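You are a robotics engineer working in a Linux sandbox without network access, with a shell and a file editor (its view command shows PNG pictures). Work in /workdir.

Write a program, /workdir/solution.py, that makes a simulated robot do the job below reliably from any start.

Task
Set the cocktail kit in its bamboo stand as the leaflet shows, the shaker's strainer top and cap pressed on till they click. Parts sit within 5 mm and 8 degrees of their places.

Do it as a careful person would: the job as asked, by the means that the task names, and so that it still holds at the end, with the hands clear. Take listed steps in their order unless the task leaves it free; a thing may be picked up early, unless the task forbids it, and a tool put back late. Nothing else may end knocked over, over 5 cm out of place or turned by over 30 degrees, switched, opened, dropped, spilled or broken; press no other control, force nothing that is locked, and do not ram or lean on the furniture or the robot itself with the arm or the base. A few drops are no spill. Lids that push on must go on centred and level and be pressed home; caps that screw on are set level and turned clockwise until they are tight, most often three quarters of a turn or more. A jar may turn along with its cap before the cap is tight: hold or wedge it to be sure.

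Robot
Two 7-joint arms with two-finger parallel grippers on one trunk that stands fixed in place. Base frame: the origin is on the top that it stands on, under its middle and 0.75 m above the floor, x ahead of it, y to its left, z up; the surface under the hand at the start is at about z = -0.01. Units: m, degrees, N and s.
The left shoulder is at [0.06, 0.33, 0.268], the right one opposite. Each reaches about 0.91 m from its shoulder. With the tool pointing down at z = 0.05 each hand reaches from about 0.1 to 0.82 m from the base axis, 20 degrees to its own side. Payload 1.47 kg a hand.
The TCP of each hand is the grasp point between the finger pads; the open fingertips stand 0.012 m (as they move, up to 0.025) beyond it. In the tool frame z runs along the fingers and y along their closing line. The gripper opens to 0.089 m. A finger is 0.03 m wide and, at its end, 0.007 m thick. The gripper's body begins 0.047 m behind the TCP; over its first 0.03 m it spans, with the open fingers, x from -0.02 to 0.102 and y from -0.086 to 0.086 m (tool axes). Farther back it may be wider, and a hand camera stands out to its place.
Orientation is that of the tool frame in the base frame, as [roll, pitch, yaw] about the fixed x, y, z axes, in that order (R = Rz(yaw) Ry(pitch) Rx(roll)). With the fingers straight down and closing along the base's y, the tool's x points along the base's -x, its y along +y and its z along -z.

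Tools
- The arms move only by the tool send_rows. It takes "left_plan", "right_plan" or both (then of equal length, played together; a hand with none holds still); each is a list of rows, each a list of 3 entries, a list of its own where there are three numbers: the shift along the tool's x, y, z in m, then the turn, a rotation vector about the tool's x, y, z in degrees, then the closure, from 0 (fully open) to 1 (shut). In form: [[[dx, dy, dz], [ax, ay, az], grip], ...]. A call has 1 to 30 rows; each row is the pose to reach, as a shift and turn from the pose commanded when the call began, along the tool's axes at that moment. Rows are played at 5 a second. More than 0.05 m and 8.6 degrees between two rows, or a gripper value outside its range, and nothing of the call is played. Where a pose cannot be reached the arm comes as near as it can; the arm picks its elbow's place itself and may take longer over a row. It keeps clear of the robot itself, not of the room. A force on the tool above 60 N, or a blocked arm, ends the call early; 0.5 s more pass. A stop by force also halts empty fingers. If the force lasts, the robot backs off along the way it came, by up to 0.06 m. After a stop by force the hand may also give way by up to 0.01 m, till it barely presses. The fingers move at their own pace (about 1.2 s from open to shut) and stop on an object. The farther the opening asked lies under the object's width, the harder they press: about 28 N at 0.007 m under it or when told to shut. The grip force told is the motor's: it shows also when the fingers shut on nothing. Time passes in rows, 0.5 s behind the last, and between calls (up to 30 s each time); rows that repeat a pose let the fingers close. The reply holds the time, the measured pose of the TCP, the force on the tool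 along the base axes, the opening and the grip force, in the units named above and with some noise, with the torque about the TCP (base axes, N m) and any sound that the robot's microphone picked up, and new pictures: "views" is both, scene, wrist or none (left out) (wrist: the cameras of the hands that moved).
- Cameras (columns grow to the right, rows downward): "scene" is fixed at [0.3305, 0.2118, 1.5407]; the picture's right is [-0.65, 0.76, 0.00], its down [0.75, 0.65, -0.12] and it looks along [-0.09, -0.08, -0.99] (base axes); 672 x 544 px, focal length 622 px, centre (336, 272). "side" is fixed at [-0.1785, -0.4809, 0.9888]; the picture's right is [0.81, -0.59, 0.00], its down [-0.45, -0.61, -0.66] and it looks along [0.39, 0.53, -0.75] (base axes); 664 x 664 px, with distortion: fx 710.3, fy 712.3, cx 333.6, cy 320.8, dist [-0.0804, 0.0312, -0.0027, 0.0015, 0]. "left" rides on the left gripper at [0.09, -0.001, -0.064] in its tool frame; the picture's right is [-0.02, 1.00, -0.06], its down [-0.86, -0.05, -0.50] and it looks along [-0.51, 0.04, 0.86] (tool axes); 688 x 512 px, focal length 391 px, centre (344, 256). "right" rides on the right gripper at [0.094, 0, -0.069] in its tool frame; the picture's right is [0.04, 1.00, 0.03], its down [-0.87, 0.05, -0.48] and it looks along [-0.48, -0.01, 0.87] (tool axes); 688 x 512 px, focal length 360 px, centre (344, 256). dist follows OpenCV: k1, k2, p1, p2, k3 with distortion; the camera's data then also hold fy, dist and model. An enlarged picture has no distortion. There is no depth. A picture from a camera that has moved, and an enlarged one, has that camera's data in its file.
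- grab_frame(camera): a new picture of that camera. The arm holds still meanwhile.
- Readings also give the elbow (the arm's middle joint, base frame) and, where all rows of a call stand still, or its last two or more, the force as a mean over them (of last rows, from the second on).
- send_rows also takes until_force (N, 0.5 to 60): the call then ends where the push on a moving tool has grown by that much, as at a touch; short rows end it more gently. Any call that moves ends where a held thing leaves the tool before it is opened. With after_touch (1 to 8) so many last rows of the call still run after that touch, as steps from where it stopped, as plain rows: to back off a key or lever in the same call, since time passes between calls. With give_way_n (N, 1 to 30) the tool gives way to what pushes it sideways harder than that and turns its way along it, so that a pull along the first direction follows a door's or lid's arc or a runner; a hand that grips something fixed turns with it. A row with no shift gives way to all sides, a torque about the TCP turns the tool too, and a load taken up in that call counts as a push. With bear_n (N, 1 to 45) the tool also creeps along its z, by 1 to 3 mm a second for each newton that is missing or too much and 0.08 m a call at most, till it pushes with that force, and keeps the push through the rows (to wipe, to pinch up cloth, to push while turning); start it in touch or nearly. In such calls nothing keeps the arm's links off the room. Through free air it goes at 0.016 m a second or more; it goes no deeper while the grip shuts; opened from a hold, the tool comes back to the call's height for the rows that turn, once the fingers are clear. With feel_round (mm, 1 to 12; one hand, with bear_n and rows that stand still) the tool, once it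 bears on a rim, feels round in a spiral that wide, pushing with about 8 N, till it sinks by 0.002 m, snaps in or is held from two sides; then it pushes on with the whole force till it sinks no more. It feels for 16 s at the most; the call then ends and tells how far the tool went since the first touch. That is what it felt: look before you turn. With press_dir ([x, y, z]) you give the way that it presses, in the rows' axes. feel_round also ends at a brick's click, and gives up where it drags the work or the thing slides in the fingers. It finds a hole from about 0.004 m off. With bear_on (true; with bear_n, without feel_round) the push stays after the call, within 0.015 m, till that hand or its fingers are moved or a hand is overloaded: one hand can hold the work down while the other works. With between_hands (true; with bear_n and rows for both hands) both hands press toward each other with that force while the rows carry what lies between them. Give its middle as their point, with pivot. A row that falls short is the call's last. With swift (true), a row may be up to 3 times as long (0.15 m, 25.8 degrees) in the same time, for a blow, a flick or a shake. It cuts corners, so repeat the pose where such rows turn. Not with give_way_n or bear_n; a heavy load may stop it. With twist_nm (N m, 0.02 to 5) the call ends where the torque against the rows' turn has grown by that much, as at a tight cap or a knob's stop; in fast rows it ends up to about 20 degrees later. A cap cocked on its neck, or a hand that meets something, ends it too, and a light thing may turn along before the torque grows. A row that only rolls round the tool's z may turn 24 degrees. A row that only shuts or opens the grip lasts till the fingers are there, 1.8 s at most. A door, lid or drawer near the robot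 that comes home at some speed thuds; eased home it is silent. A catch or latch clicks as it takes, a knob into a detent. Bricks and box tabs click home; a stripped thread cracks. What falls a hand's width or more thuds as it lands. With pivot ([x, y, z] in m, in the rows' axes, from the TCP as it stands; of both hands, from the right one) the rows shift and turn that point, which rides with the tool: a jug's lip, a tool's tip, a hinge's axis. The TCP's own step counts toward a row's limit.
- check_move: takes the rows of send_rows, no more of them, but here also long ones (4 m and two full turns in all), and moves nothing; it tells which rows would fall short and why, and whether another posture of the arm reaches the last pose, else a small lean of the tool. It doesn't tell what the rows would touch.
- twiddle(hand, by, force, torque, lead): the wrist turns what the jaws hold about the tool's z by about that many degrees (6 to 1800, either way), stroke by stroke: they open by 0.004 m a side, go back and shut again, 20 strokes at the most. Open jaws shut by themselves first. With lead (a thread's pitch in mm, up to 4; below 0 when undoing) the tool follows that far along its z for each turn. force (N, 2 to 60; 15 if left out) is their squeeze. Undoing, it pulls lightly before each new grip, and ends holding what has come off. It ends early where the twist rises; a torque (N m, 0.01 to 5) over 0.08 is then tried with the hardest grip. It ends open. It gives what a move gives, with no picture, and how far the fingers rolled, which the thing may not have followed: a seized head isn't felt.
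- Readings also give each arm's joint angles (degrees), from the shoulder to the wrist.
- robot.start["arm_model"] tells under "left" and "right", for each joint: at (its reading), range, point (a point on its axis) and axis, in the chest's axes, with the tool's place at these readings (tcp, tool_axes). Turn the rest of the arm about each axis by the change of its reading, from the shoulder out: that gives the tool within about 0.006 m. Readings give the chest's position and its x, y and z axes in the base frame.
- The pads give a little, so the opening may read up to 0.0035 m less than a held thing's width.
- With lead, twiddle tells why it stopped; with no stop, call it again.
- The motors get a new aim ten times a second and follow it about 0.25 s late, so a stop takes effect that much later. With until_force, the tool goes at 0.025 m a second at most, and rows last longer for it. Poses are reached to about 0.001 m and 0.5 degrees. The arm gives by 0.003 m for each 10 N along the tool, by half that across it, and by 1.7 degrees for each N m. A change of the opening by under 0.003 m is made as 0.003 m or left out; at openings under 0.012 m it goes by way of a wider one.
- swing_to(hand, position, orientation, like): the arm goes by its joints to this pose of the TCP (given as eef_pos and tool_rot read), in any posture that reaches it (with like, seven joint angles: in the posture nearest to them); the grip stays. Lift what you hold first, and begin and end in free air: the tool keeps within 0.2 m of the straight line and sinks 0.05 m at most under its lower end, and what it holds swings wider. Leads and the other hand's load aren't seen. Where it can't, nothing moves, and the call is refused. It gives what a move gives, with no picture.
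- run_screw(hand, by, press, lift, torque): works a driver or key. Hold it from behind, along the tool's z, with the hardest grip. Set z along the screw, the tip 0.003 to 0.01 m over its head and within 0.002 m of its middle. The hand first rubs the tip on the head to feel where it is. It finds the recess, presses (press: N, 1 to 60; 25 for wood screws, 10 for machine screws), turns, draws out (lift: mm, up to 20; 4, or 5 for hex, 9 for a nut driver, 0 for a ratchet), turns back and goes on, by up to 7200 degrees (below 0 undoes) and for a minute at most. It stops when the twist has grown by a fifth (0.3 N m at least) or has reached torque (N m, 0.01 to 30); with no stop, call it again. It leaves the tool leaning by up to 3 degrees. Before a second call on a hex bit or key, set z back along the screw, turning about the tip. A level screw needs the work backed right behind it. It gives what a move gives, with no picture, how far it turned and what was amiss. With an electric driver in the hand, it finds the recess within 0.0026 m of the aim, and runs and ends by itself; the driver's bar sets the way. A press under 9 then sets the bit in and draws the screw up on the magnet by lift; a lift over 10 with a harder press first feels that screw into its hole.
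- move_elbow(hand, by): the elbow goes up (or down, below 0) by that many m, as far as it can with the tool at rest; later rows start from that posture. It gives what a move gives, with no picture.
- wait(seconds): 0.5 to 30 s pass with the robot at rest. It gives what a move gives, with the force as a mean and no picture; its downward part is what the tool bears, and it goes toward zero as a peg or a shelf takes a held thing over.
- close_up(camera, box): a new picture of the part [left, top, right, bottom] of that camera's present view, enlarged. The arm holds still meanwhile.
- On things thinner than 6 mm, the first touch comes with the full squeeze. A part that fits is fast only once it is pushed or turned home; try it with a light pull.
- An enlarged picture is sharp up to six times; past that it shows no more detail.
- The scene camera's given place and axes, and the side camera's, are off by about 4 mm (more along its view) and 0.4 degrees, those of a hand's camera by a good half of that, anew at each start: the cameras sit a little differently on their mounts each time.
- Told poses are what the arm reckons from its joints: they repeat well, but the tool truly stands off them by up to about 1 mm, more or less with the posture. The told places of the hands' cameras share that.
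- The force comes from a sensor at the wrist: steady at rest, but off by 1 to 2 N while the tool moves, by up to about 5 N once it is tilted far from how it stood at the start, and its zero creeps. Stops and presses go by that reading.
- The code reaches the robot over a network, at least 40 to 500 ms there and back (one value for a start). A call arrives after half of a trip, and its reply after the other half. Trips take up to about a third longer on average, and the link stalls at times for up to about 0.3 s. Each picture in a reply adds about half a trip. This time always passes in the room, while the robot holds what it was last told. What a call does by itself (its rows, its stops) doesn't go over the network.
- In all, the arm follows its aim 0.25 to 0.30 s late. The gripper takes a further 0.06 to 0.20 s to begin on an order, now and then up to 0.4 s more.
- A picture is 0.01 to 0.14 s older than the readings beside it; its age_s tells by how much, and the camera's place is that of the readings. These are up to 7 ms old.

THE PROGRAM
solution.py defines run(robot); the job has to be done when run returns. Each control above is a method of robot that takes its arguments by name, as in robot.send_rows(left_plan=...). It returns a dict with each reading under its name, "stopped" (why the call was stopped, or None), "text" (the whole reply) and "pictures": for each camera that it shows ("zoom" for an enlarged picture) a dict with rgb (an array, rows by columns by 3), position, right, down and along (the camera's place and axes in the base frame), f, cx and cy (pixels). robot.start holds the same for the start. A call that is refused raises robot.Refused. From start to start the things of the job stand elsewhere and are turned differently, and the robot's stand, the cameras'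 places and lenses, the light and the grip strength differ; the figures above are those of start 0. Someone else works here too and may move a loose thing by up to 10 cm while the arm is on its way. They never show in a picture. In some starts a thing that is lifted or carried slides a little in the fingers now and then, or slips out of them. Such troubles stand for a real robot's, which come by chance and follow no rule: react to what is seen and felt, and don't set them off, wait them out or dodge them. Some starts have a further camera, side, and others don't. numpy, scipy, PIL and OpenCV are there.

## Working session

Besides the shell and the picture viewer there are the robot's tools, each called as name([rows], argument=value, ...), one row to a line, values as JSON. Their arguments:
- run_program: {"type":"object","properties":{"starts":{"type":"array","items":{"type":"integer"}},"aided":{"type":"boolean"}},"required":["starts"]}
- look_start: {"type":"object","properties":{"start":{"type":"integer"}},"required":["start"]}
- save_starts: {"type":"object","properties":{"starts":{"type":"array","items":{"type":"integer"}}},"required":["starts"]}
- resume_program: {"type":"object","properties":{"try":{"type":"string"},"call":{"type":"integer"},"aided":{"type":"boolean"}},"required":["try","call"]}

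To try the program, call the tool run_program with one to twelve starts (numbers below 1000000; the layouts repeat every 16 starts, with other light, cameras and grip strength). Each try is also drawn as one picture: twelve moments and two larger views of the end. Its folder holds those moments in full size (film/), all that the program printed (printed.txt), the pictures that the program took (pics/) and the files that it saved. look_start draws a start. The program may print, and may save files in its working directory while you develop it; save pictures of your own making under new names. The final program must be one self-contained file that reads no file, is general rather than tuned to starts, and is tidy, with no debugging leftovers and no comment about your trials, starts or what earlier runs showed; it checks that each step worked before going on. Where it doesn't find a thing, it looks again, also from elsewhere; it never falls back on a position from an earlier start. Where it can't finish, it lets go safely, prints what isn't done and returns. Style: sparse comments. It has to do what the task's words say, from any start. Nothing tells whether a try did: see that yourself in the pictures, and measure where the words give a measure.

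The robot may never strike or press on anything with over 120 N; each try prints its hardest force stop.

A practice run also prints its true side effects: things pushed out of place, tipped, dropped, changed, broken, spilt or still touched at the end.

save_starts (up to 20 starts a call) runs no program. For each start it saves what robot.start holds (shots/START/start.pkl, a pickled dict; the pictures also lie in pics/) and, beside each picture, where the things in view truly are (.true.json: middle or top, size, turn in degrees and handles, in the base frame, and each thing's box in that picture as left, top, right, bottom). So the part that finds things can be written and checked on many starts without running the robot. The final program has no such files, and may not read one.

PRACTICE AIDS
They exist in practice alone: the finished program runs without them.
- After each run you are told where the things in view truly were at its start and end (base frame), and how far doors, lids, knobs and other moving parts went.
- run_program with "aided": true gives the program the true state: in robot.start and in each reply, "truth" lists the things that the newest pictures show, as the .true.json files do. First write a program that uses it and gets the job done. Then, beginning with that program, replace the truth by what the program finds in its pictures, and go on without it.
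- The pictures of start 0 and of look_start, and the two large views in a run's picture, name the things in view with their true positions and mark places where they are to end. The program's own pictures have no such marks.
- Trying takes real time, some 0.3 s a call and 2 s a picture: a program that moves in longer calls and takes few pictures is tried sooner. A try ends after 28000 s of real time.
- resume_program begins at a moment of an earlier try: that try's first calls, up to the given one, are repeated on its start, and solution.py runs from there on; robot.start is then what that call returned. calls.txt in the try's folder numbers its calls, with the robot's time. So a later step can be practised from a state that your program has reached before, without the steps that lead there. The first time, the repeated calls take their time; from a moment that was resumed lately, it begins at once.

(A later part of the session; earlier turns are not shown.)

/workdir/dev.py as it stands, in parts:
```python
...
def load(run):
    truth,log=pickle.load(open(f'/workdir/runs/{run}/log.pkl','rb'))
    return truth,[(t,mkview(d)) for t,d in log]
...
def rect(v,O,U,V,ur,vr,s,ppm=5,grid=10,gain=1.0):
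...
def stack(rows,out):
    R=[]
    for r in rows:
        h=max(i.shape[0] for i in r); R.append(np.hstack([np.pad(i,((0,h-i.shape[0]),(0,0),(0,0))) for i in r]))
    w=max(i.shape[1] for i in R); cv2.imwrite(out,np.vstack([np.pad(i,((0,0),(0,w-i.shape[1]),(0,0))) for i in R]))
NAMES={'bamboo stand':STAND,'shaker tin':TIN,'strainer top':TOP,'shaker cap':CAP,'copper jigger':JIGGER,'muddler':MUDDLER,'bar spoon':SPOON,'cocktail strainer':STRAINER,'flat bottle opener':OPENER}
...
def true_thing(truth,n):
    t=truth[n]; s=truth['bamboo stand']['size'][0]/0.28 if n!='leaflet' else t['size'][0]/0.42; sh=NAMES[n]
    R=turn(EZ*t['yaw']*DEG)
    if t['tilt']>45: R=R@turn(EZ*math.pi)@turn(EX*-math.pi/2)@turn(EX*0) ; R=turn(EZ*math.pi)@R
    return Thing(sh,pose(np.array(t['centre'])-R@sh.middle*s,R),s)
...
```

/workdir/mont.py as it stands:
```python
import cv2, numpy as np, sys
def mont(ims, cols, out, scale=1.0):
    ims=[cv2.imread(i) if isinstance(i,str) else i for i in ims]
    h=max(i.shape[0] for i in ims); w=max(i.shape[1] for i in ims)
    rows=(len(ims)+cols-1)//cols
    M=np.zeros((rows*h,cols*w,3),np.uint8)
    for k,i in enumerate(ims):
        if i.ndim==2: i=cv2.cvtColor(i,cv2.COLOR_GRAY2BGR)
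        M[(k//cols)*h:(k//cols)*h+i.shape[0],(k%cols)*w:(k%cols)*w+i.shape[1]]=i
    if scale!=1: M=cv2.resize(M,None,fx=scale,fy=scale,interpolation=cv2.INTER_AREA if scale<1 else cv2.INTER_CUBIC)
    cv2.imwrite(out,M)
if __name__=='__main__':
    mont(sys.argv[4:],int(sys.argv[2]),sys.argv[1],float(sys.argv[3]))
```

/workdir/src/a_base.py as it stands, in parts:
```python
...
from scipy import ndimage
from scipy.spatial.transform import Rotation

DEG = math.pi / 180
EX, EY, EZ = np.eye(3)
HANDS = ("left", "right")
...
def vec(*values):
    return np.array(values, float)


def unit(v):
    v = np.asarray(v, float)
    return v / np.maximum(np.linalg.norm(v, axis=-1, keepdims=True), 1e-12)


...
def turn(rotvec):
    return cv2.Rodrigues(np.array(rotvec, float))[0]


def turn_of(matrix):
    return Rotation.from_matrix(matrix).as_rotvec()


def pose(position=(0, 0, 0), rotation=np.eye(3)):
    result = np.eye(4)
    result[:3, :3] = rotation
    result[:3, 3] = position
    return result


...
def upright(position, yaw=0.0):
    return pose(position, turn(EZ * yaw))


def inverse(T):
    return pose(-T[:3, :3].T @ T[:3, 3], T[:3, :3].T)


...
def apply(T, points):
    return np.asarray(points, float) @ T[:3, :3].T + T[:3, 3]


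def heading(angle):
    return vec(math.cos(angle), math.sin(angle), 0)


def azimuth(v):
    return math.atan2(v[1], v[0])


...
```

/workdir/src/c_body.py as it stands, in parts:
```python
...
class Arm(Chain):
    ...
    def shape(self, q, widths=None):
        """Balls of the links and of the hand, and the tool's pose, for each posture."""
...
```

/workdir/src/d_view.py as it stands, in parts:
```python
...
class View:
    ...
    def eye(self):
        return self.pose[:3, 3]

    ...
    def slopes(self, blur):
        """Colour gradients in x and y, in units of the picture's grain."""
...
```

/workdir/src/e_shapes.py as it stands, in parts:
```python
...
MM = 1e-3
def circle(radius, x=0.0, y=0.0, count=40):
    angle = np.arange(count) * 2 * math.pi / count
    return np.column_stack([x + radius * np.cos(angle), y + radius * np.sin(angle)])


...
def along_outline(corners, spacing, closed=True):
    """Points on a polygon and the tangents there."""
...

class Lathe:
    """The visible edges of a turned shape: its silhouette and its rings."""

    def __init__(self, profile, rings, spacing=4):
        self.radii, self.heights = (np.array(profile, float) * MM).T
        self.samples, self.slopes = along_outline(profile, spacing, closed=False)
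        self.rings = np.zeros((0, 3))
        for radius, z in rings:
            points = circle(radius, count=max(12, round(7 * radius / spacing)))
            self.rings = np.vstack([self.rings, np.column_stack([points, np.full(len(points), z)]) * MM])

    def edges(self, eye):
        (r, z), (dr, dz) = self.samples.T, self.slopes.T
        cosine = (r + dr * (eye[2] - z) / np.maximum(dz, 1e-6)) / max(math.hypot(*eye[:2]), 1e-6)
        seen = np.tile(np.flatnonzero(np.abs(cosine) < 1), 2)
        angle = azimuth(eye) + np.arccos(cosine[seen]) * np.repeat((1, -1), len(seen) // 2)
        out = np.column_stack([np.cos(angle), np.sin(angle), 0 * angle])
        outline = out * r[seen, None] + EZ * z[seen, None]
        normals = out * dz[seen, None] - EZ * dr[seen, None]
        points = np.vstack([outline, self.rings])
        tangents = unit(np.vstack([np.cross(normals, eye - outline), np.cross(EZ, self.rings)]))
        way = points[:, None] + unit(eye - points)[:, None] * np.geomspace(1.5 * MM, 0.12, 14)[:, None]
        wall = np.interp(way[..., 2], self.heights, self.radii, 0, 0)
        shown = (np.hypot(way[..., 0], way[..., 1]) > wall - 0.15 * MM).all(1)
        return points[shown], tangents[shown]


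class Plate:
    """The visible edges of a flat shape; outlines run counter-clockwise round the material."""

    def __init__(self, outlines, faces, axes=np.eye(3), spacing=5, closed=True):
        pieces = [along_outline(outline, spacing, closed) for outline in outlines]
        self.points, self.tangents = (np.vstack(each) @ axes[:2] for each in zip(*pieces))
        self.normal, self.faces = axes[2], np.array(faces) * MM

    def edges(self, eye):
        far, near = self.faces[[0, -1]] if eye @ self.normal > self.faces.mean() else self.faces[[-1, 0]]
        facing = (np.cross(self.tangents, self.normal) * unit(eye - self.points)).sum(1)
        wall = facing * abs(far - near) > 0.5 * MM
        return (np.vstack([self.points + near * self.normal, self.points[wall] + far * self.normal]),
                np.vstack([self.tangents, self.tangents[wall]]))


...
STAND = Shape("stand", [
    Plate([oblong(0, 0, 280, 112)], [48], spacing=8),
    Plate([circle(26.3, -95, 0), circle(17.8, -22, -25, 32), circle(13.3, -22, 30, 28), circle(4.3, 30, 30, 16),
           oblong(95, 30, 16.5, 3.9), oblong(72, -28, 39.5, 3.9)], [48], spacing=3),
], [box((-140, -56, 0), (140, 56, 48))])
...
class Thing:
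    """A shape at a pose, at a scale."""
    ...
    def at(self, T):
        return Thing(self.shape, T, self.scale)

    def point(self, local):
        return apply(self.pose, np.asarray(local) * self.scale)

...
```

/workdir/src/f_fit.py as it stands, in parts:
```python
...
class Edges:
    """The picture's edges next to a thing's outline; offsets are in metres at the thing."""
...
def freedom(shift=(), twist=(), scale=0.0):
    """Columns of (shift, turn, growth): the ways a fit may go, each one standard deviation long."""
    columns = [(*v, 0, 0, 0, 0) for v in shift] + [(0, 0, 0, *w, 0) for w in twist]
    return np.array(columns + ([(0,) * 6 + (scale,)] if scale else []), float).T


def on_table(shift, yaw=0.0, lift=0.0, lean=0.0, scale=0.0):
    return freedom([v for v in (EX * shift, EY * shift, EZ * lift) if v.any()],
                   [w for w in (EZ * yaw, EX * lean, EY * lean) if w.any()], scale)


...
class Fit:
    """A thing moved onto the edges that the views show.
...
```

View /workdir/v/a.png

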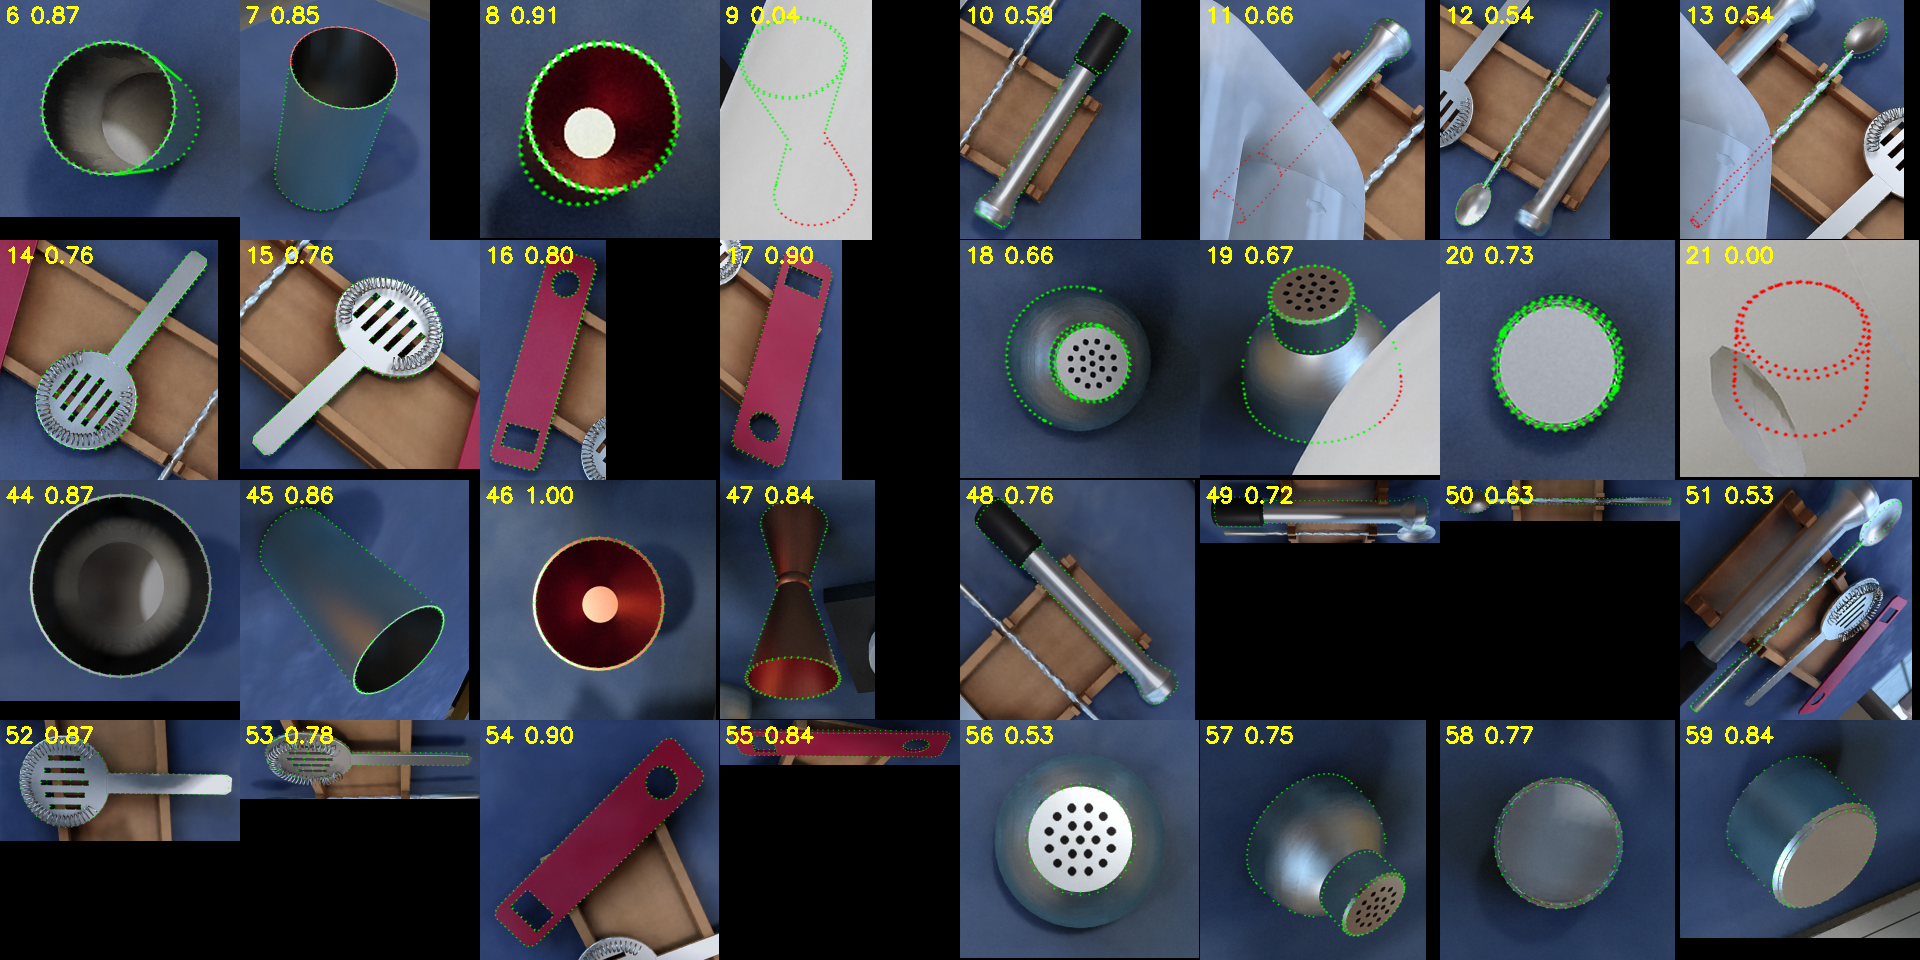

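```bash
cd /workdir; python3 - <<'E'
s=open('src/e_shapes.py').read()
a=s.index('class Lathe:'); b=s.index('class Plate:')
s=s[:a]+'''class Lathe:
    """The visible edges of a turned shape: its silhouette and its sharp rings."""

    def __init__(self, profile, rings, spacing=4):
        self.radii, self.heights = (np.array(profile, float) * MM).T
        self.samples, self.slopes = along_outline(profile, spacing, closed=False)
        runs = unit(np.diff([(0, profile[0][1])] + profile + [(0, profile[-1][1])], axis=0))
        bends = {ring: (runs[k], runs[k + 1]) for k, ring in enumerate(profile)}
        bends.update({ring: (vec(1, 0), vec(-1, 0)) for ring in rings})
        points, faces = [], []
        for (radius, z), sides in bends.items():
            out = np.pad(circle(1, count=max(12, round(7 * radius / spacing))), ((0, 0), (0, 1)))
            points.append((out * radius + EZ * z) * MM)
            faces.append([out * dz - EZ * dr for dr, dz in sides])
        self.rings, self.faces = np.vstack(points), np.concatenate(faces, 1)

    def edges(self, eye):
        (r, z), (dr, dz) = self.samples.T, self.slopes.T
        cosine = (r + dr * (eye[2] - z) / np.maximum(dz, 1e-6)) / max(math.hypot(*eye[:2]), 1e-6)
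        seen = np.flatnonzero(np.abs(cosine) < 1)
        seen = np.tile(seen[::2] if math.hypot(*eye[:2]) < 0.35 * abs(eye[2]) else seen, 2)
        angle = azimuth(eye) + np.arccos(cosine[seen]) * np.repeat((1, -1), len(seen) // 2)
        out = np.column_stack([np.cos(angle), np.sin(angle), 0 * angle])
        outline = out * r[seen, None] + EZ * z[seen, None]
        normals = out * dz[seen, None] - EZ * dr[seen, None]
        rings = self.rings[(self.faces * (eye - self.rings)).sum(2).prod(0) <= 0]
        points = np.vstack([outline, rings])
        tangents = unit(np.vstack([np.cross(normals, eye - outline), np.cross(EZ, rings)]))
        way = points[:, None] + unit(eye - points)[:, None] * np.geomspace(1.5 * MM, 0.12, 14)[:, None]
        wall = np.interp(way[..., 2], self.heights, self.radii, 0, 0)
        shown = (np.hypot(way[..., 0], way[..., 1]) > wall - 0.15 * MM).all(1)
        return points[shown], tangents[shown]


'''+s[b:]
open('src/e_shapes.py','w').write(s)
E
cat >> src/f_fit.py <<'E'


def calibrate(stand, views):
    """The stand's true pose and scale and each camera's mounting error, from views of the stand."""
    sightings = []
    for view in views:
        wide = 1 if view.camera in HANDS else 2.5
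        fit = Fit(stand, [view], on_table(wide * 0.004, 1.5 * DEG, wide * 0.006, 0.5 * DEG))
        fit = Fit(fit.thing, [view], on_table(0.002, 0.5 * DEG, 0.004, 0.7 * DEG), starts=1)
        if fit.score > 0.55 and fit.share > 0.4:
            spread = np.linalg.inv(fit.information[:6, :6] + np.eye(6))
            if view.camera in HANDS:
                sway = np.vstack([np.cross(np.eye(3), fit.pivot - view.eye).T, np.eye(3)]) * 0.05 * DEG
                spread += sway @ sway.T + np.diag([0.3 * MM] * 3 + [0] * 3) ** 2
            sightings.append((view, fit.thing, np.linalg.inv(np.linalg.cholesky(spread))))
    cameras = sorted({view.camera for view, _, _ in sightings})
    sigmas = [0.02, 0.02, 0.02, 0.1, 0.1]
    for camera in cameras:
        sigmas += [0.002] * 3 + [0.2 * DEG] * 3 if camera in HANDS else [0.004, 0.004, 0.007] + [0.35 * DEG] * 3

    def unpack(steps):
        x = steps * sigmas
        T = upright(stand.pose[:3, 3] + x[:3], azimuth(stand.pose[:3, 0]) + x[3])
        return (Thing(STAND, T, stand.scale * (1 + x[4])),
                {camera: pose(e[:3], turn(e[3:])) for camera, e in zip(cameras, x[5:].reshape(-1, 6))})

    def misses(steps):
        true, fixes = unpack(steps)
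        result = [steps]
        for view, seen, whiten in sightings:
            relative = inverse(view.told @ fixes[view.camera]) @ true.pose
            relative[:3, 3] *= seen.scale / true.scale
            due = seen.at(view.pose @ relative)
            result.append(whiten @ (*(due.middle - seen.middle), *turn_of(due.pose[:3, :3] @ seen.pose[:3, :3].T)))
        return np.concatenate(result)

    solution = least_squares(misses, np.zeros(len(sigmas)), loss="soft_l1", f_scale=2.0)
    note("calibration", len(sightings), "of", len(views), "rms", np.sqrt((solution.fun ** 2).mean()))  #DEV
    return unpack(solution.x)
E
sed -i 's/^from scipy.spatial.transform/from scipy.optimize import least_squares\nfrom scipy.spatial.transform/' src/a_base.py
cat >> dev.py <<'E'
def note(*a): print(*a)
E
cat > exp/t5.py <<'E'
from dev import *
for run in ('005_start2','005_start0'):
    truth,L=load(run)
    th=true_thing(truth,'bamboo stand')
    V=[v for i,(t,v) in enumerate(L) if t=='bamboo stand' and (i<26 or (i-26)%3==0)]
    for sub in ([v for v in V if v.camera=='left'],[v for v in V if v.camera=='right'],V):
        S,F=calibrate(th,sub)
        print(S.middle-th.middle,S.scale,th.scale,azimuth(S.pose[:3,0])/DEG,{c:(F[c][:3,3]*1e3,turn_of(F[c][:3,:3])/DEG) for c in F})
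    for t,v in L: v.pose=v.told@F.get(v.camera,np.eye(4))
    # stand feature residuals
    acc={}
    for t,v in L[26:44]:
        f=Fit(S,[v],on_table(0.002,0.5*DEG,0.002,0.3*DEG)); e=Edges(f.thing,v,0.001)
        k=(e.strength/(1+(e.offsets/0.0005)**2)**2).argmax(1); o=e.offsets[np.arange(len(k)),k]/S.scale*1e3
        P=apply(inverse(f.thing.pose),e.points)/S.scale*1e3; N=e.normals@f.thing.pose[:3,:3]
        for name,(x,y,r) in dict(tin=(-95,0,28),jig=(-22,-25,20),mud=(-22,30,15),spo=(30,30,6),stra=(95,30,11),ope=(72,-28,22),out=(0,0,0)).items():
            d=P[:,:2]-(x,y); m=(np.hypot(*d.T)<r) if r else (abs(P[:,0])>139)|(abs(P[:,1])>55)
            m&=abs(o)<0.8; sg=np.sign((d*N[:,:2]).sum(1))
            A=np.column_stack([N[:,:2],sg*abs(N[:,0]),sg*abs(N[:,1])]) if name in('stra','ope','out') else np.column_stack([N[:,:2],(unit(d)*N[:,:2]).sum(1)])
            acc.setdefault(name,[]).append((A[m],o[m]))
    for n,l in acc.items(): print(n,np.linalg.lstsq(np.vstack([a for a,b in l]),np.concatenate([b for a,b in l]))[0].round(2))
    out={}
    for n in NAMES:
        if n=='bamboo stand': continue
        th=true_thing(truth,n); m=th.middle; th.scale=S.scale
        V=[v for t,v in L if (t==n or (t=='tool rest' and truth[n]['tilt']>45)) and v.camera in HANDS]
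        f=Fit(th,V,on_table(0.002,1*DEG,0.002,1*DEG if truth[n]['tilt']>45 else 0))
        out[n]=f.thing
        print(n,np.round(list(f.scores.values()),2),((f.thing.middle-m)*1e3).round(1),'z0 %.1f z1 %.1f'%tuple((f.thing.point((0,0,z))[2]-S.pose[2,3])*1e3/S.scale for z in (0,th.shape.length)))
    pickle.dump((S.pose,S.scale,F,{n:t.pose for n,t in out.items()}),open(f'runs/{run}/cal.pkl','wb'))
E
./py exp/t5.py
```

```text
calibration 3 of 3 rms 0.49409523114790455
[-0.0003 -0.0007 -0.0018] 0.9347062203231493 0.932142857142857 -4.337481952149723 {'left': (array([-0.3072, -1.2871, -0.1742]), array([ 0.143 ,  0.0604, -0.1199]))}
calibration 3 of 3 rms 0.36966046058202073
[-0.0004 -0.0004 -0.0003] 0.9402828039918103 0.932142857142857 -4.079070111769027 {'right': (array([2.2555, 0.5546, 1.0612]), array([0.059 , 0.1472, 0.0894]))}
calibration 8 of 8 rms 0.516127993726613
[-0.0002 -0.0004 -0.001 ] 0.9339721276057806 0.932142857142857 -4.246793644874114 {'left': (array([-0.3893, -0.8669, -0.5199]), array([ 0.1403,  0.0996, -0.1896])), 'right': (array([ 2.6215, -0.0972,  3.4514]), array([0.084 , 0.0554, 0.218 ])), 'scene': (array([ 0.1007,  3.5097, -5.8419]), array([-0.3396, -0.1713, -0.2764])), 'side': (array([ 1.1767, -0.6815, -0.9719]), array([-0.0988,  0.2003,  0.1163]))}
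tin [ 0.08  0.03 -0.01]
jig [-0.05 -0.54  0.02]
mud [ 0.02  0.02 -0.08]
spo [-0.02  0.02 -0.16]
stra [ 0.01  0.04 -0.02 -0.17]
ope [-0.03  0.04 -0.01 -0.26]
out [-0.05  0.01  0.01  0.02]
shaker tin [0.89 0.56] [-0.3 -0.   0.7] z0 1.2 z1 106.2
strainer top [0.44 0.66] [ 0.8 -0.3 -0. ] z0 0.1 z1 52.1
shaker cap [0.69 0.82] [ 1.   0.2 -0.3] z0 -0.0 z1 24.0
copper jigger [0.54 0.8 ] [ 0.9  0.6 -0.1] z0 0.3 z1 88.3
muddler [0.64 0.61 0.66 0.58 0.53] [-0.  -0.1 -0.1] z0 23.9 z1 24.0
bar spoon [0.57 0.43 0.46 0.48 0.45] [ 0.3 -0.3  0. ] z0 17.2 z1 18.5
cocktail strainer [0.77 0.72 0.87 0.69 0.76] [ 0.6  0.3 -0. ] z0 15.8 z1 15.8
flat bottle opener [0.87 0.72 0.79 0.82 0.58] [-0.1  0.1 -1.1] z0 15.3 z1 15.5
calibration 3 of 3 rms 0.5025867266148315
[-0.     -0.0009 -0.0013] 0.9811028716521972 0.9821428571428571 -84.78941682825227 {'left': (array([-0.3505,  1.0262,  0.1814]), array([-0.1446, -0.2585, -0.1021]))}
calibration 3 of 3 rms 0.5268955488369126
[-0.0002 -0.0009 -0.0001] 0.9889056328371209 0.9821428571428571 -84.76687593870756 {'right': (array([0.7241, 2.0091, 0.5722]), array([-0.1623, -0.1266, -0.2534]))}
calibration 7 of 8 rms 0.5400844231590314
[-0.0001 -0.0007 -0.0007] 0.9843377333330064 0.9821428571428571 -84.7464039708596 {'left': (array([-0.1245,  1.4965, -1.3294]), array([-0.1329, -0.246 , -0.139 ])), 'right': (array([0.8503, 1.4777, 2.316 ]), array([-0.1644, -0.1127, -0.2706])), 'scene': (array([ 0.6138, -0.3895, -0.8768]), array([0.1486, 0.0158, 0.3055]))}
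tin [0.03 0.04 0.07]
jig [-0.01 -0.53  0.05]
mud [-0.01  0.09  0.02]
spo [-0.02  0.09 -0.  ]
stra [0.09 0.05 0.11 0.  ]
ope [ 0.05 -0.05  0.13 -0.1 ]
out [-0.02  0.01 -0.   -0.05]
shaker tin [0.81 0.8 ] [-0.2 -0.5 -0.1] z0 0.5 z1 105.5
strainer top [0.66 0.62] [-0.3 -0.7 -0.9] z0 -0.2 z1 51.8
shaker cap [0.71 0.79] [-0.5 -0.3 -1. ] z0 -0.6 z1 23.4
copper jigger [0.97 0.83] [-0.5  0.2  0.2] z0 0.2 z1 88.2
muddler [0.68 0.6  0.7  0.6  0.65] [-0.8 -0.3  0.2] z0 24.1 z1 23.8
bar spoon [0.57 0.54 0.45 0.5  0.53] [-0.6 -0.4  0.9] z0 17.4 z1 18.2
cocktail strainer [0.75 0.75 0.89 0.76 0.74] [0.2 0.1 0.4] z0 16.0 z1 16.0
flat bottle opener [0.83 0.64 0.81 0.83 0.77] [-0.3  0.4  0.4] z0 16.0 z1 15.9
```

```bash
cd /workdir; cat >> dev.py <<'E'
def loadcal(run):
    truth,L=load(run); SP,s,F,P=pickle.load(open(f'runs/{run}/cal.pkl','rb'))
    for t,v in L: v.pose=v.told@F.get(v.camera,np.eye(4))
    return truth,L,Thing(STAND,SP,s),{n:Thing(NAMES[n],p,s) for n,p in P.items()}
E
cat > exp/t6.py <<'E'
from dev import *
truth,L,S,T=loadcal('005_start0'); s=S.scale; z0=S.pose[2,3]
t=truth['tool rest']; y=t['yaw']*DEG; O=vec(*t['centre'][:2],z0)
r1=rect(L[61][1],O+EZ*0.014*s,heading(y),heading(y+math.pi/2),(-135,135),(-60,60),s,3.5)
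r2=rect(L[62][1],O+heading(y)*-0.1*s,heading(y+math.pi/2),EZ,(-115,115),(-20,70),s,4)
t=truth['leaflet']; y=t['yaw']*DEG; k=t['size'][0]/0.42; O=vec(*t['centre'][:2],z0); B=heading(y+math.pi/2)
print(t, B)
a=60*DEG
r3=rect(L[60][1],O-B*t['size'][1]/2,heading(y),B*math.cos(a)+EZ*math.sin(a),(-230,230),(-20,340),k,2.4,grid=20,gain=1.4)
sp=T['bar spoon']; 
r4=rect(L[62][1],sp.pose[:3,3],sp.pose[:3,2],-sp.pose[:3,1],(130,220),(-20,20),s,8)
r5=rect(L[50][1],sp.pose[:3,3],sp.pose[:3,2],sp.pose[:3,0],(130,220),(-20,20),s,8)
r6=rect(L[50][1],sp.pose[:3,3],sp.pose[:3,2],sp.pose[:3,0],(-10,80),(-12,12),s,8)
stack([[r1,r2],[r3,np.vstack([r4,r5,r6])]],'v/a.png')
E
./py exp/t6.py
cat > exp/t7.py <<'E'
from dev import *
acc={}
for run in ('005_start2','005_start0'):
    truth,L,S,T=loadcal(run)
    for n,th in T.items():
        if not isinstance(th.shape.pieces[0],Lathe): continue
        for t,v in L:
            if t==n or (t=='tool rest' and truth[n]['tilt']>45):
                ax=v.pose[:3,:3].T
                f=Fit(th,[v],freedom([ax[0]*0.002,ax[1]*0.002],[ax[2]*0.003]))
                if f.score<0.4: continue
                e=Edges(f.thing,v,0.001)
                lk=e.strength/(1+(e.offsets/0.001)**2)**2; k=lk.argmax(1); o=e.offsets[np.arange(len(k)),k]/S.scale*1e3
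                P=apply(inverse(f.thing.pose),e.points)/S.scale*1e3; N=e.normals@f.thing.pose[:3,:3]
                r=np.hypot(P[:,0],P[:,1]); nr=(P[:,:2]*N[:,:2]).sum(1)/(r+1e-9)
                for i in np.flatnonzero(lk.max(1)>0.2):
                    z=round(P[i,2],1); ring=any(abs(z-h*1e3)<0.06 for h in th.shape.pieces[0].heights)
                    if n=='bar spoon' and z>172: continue
                    bn=12 if th.shape.length>0.08 else 5
                    acc.setdefault(n,{}).setdefault((z,round(r[i],1)) if ring else (z//bn*bn+bn/2,-1),[]).append((nr[i],N[i,2],o[i]))
for n,d in acc.items():
    print(n)
    for k in sorted(d):
        a=np.array(d[k]); 
        if len(a)<8: continue
        x=np.linalg.lstsq(a[:,:2] if k[1]>0 else a[:,:1],a[:,2])[0]
        print('  z%g'%k[0],'r%g'%k[1] if k[1]>0 else '',x.round(2),end=';')
    print()
E
./py exp/t7.py
```

```text
{'name': 'leaflet', 'centre': [0.555, 0.395, 0.127], 'size': [0.433, 0.199, 0.274], 'yaw': -83.0, 'tilt': 0, 'foot_top_z': [-0.01, 0.264]} [0.9925 0.1219 0.    ]
shaker tin
  z0 r23 [-0.6  -0.78];  z1 r24 [-0.45 -0.27];  z6  [-0.49];  z18  [-0.43];  z30  [-0.33];  z42  [-0.24];  z54  [-0.15];  z66  [-0.];  z78  [0.07];  z90  [0.12];  z102  [0.];  z105 r28.5 [0.1  0.04];  z105 r29.6 [ 0.  -0.1];
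strainer top
  z0 r31.3 [ 0.3  -0.17];  z2.5  [0.18];  z7.5  [-0.21];  z10 r31.3 [-0.07 -0.92];  z17 r30 [-0.33 -0.12];  z17.5  [-0.27];  z22.5  [-0.19];  z23 r27.5 [-0.03 -0.53];  z27.5  [-0.4];  z29.5 r23.5 [ 0.46 -1.48];  z36 r16.5 [-0.12 -1.6 ];  z42.5  [-0.06];  z47.5  [-0.32];  z51 r16.5 [-0.5 -0.1];  z52 r15.5 [0.04 0.2 ];  z52.5  [0.1];
shaker cap
  z0 r18 [0.15 0.15];  z2.5  [0.17];  z7.5  [-0.38];  z12.5  [-0.28];  z17.5  [-0.26];  z22.5  [-0.21];  z22.5 r17.8 [-0.15 -0.12];  z24 r16.5 [-0.14  0.15];
copper jigger
  z0 r17 [-0.1  -0.16];  z6  [-0.14];  z18  [-0.12];  z30  [0.08];  z37.5 r8.7 [-0.04  0.25];  z42  [0.27];  z54  [-0.11];  z66  [-0.13];  z78  [-0.17];  z88 r20 [0.09 0.12];  z88 r21 [-0.   -0.01];
muddler
  z0 r10.5 [0.13 0.09];  z2 r12.5 [-0.49 -0.81];  z6  [-0.18];  z18  [-0.22];  z30  [-0.22];  z39 r12.5 [-0.35  0.4 ];  z42  [-0.02];  z42 r9.7 [-0.04  0.77];  z54  [-0.26];  z66  [-0.23];  z78  [-0.22];  z90  [-0.25];  z102  [-0.25];  z114  [-0.25];  z126  [-0.23];  z138  [-0.23];  z150  [-0.22];  z156 r9.7 [0.47 1.17];  z162  [0.39];  z172 r14 [ 0.31 -2.18];  z174  [0.27];  z177 r14 [-0.09 -0.18];  z180 r11 [ 0.33 -0.42];
bar spoon
  z0 r2.5 [-0.52 -0.08];  z1 r3.5 [-0.25 -0.21];  z6  [-0.16];  z18  [-0.04];  z30  [-0.06];  z42  [-0.31];  z44 r3.5 [-0.93  1.99];  z50 r2.6 [ 0.13 -4.86];  z54  [-0.07];  z66  [-0.01];  z78  [-0.02];  z90  [-0.01];  z102  [-0.05];  z114  [-0.03];  z126  [-0.06];  z138  [-0.18];  z150  [-0.03];  z162  [-0.05];  z174  [-0.23];
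```

View /workdir/v/a.png

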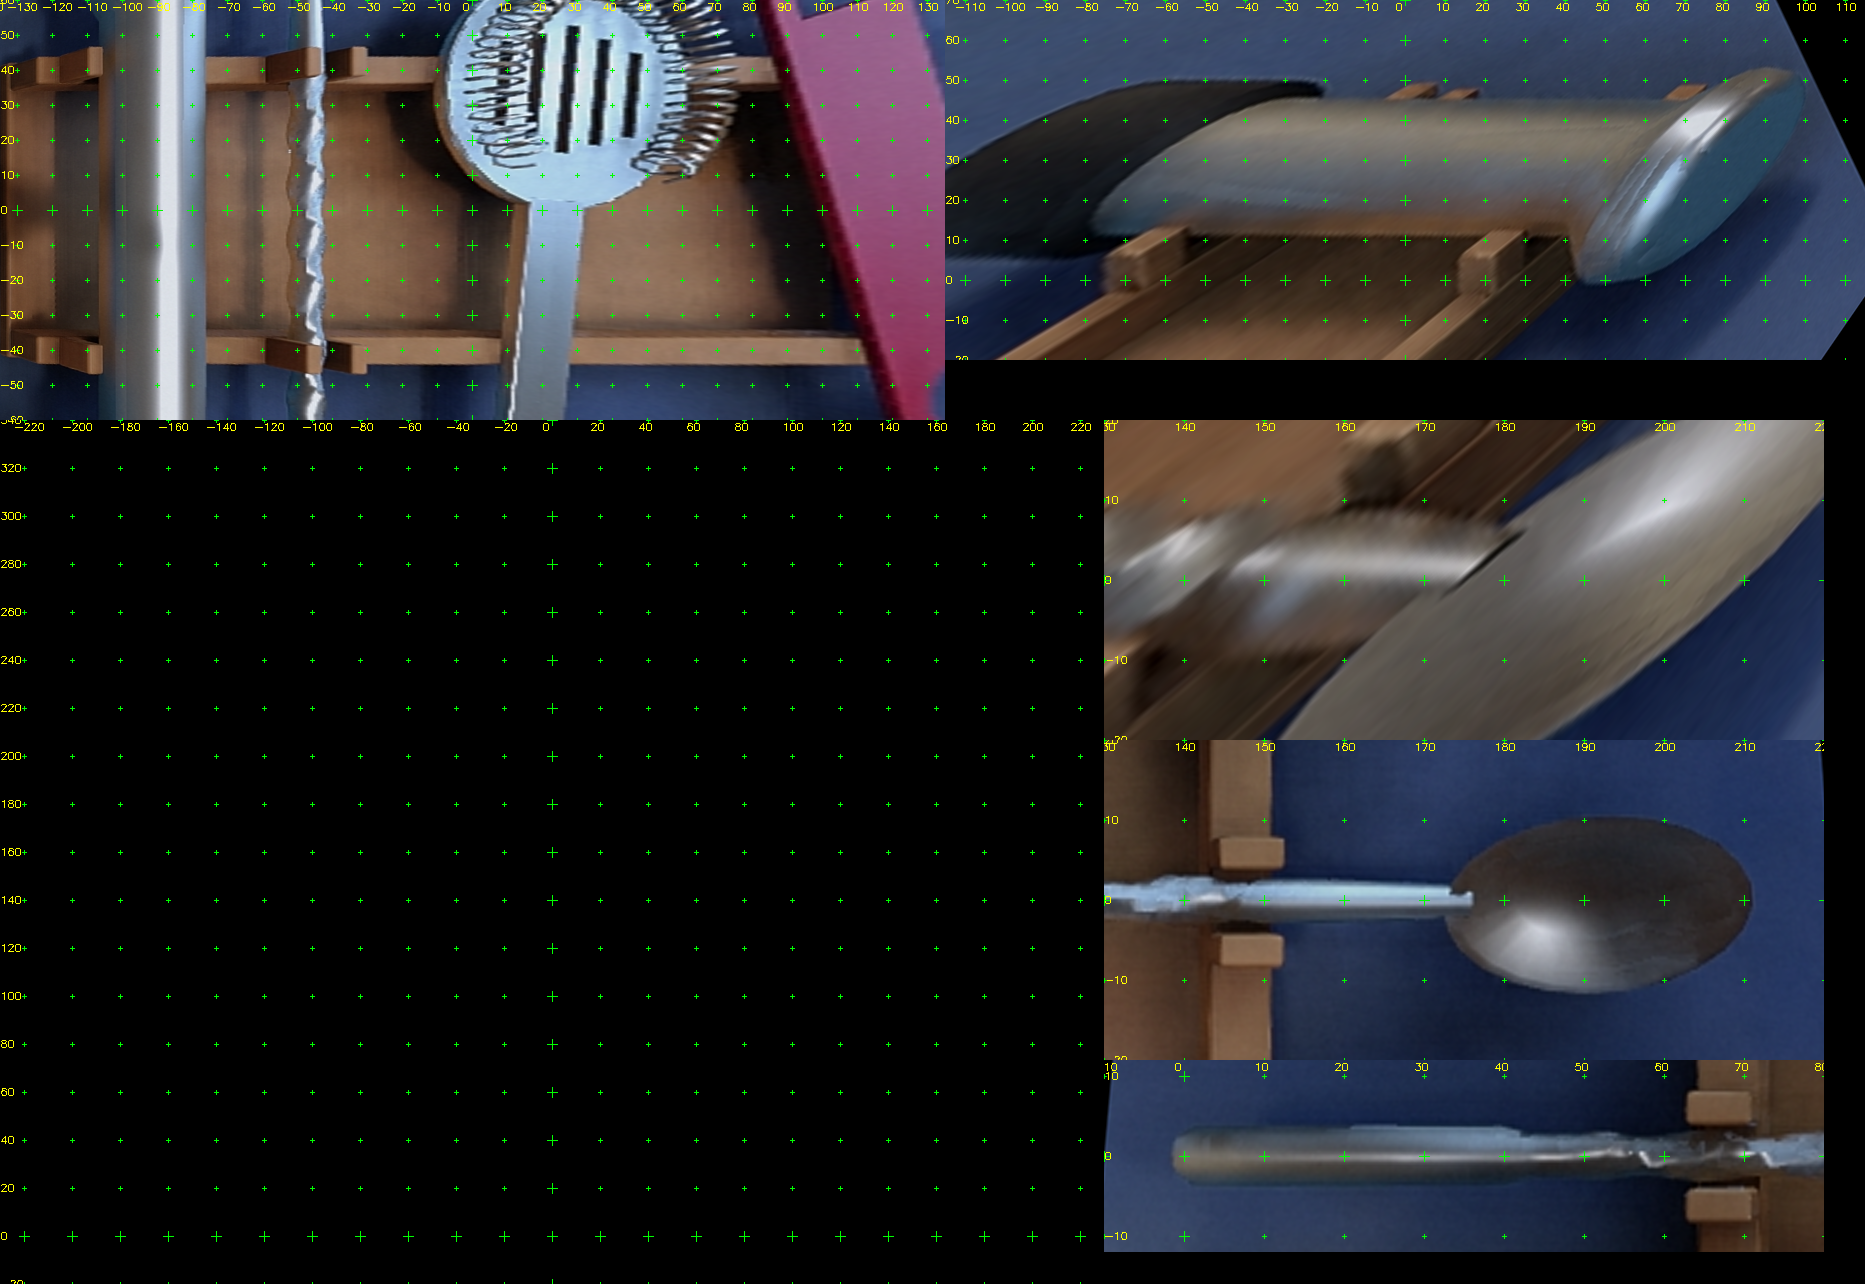

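```bash
cd /workdir; sed -i "s/005_start0/005_start2/; s/np.vstack(\[r4,r5,r6\])/np.vstack([r4,r5,r6])/" exp/t6.py; ./py exp/t6.py
```

```text
{'name': 'leaflet', 'centre': [0.58, 0.261, 0.132], 'size': [0.425, 0.195, 0.269], 'yaw': -84.0, 'tilt': 0, 'foot_top_z': [-0.003, 0.266]} [0.9945 0.1045 0.    ]
```

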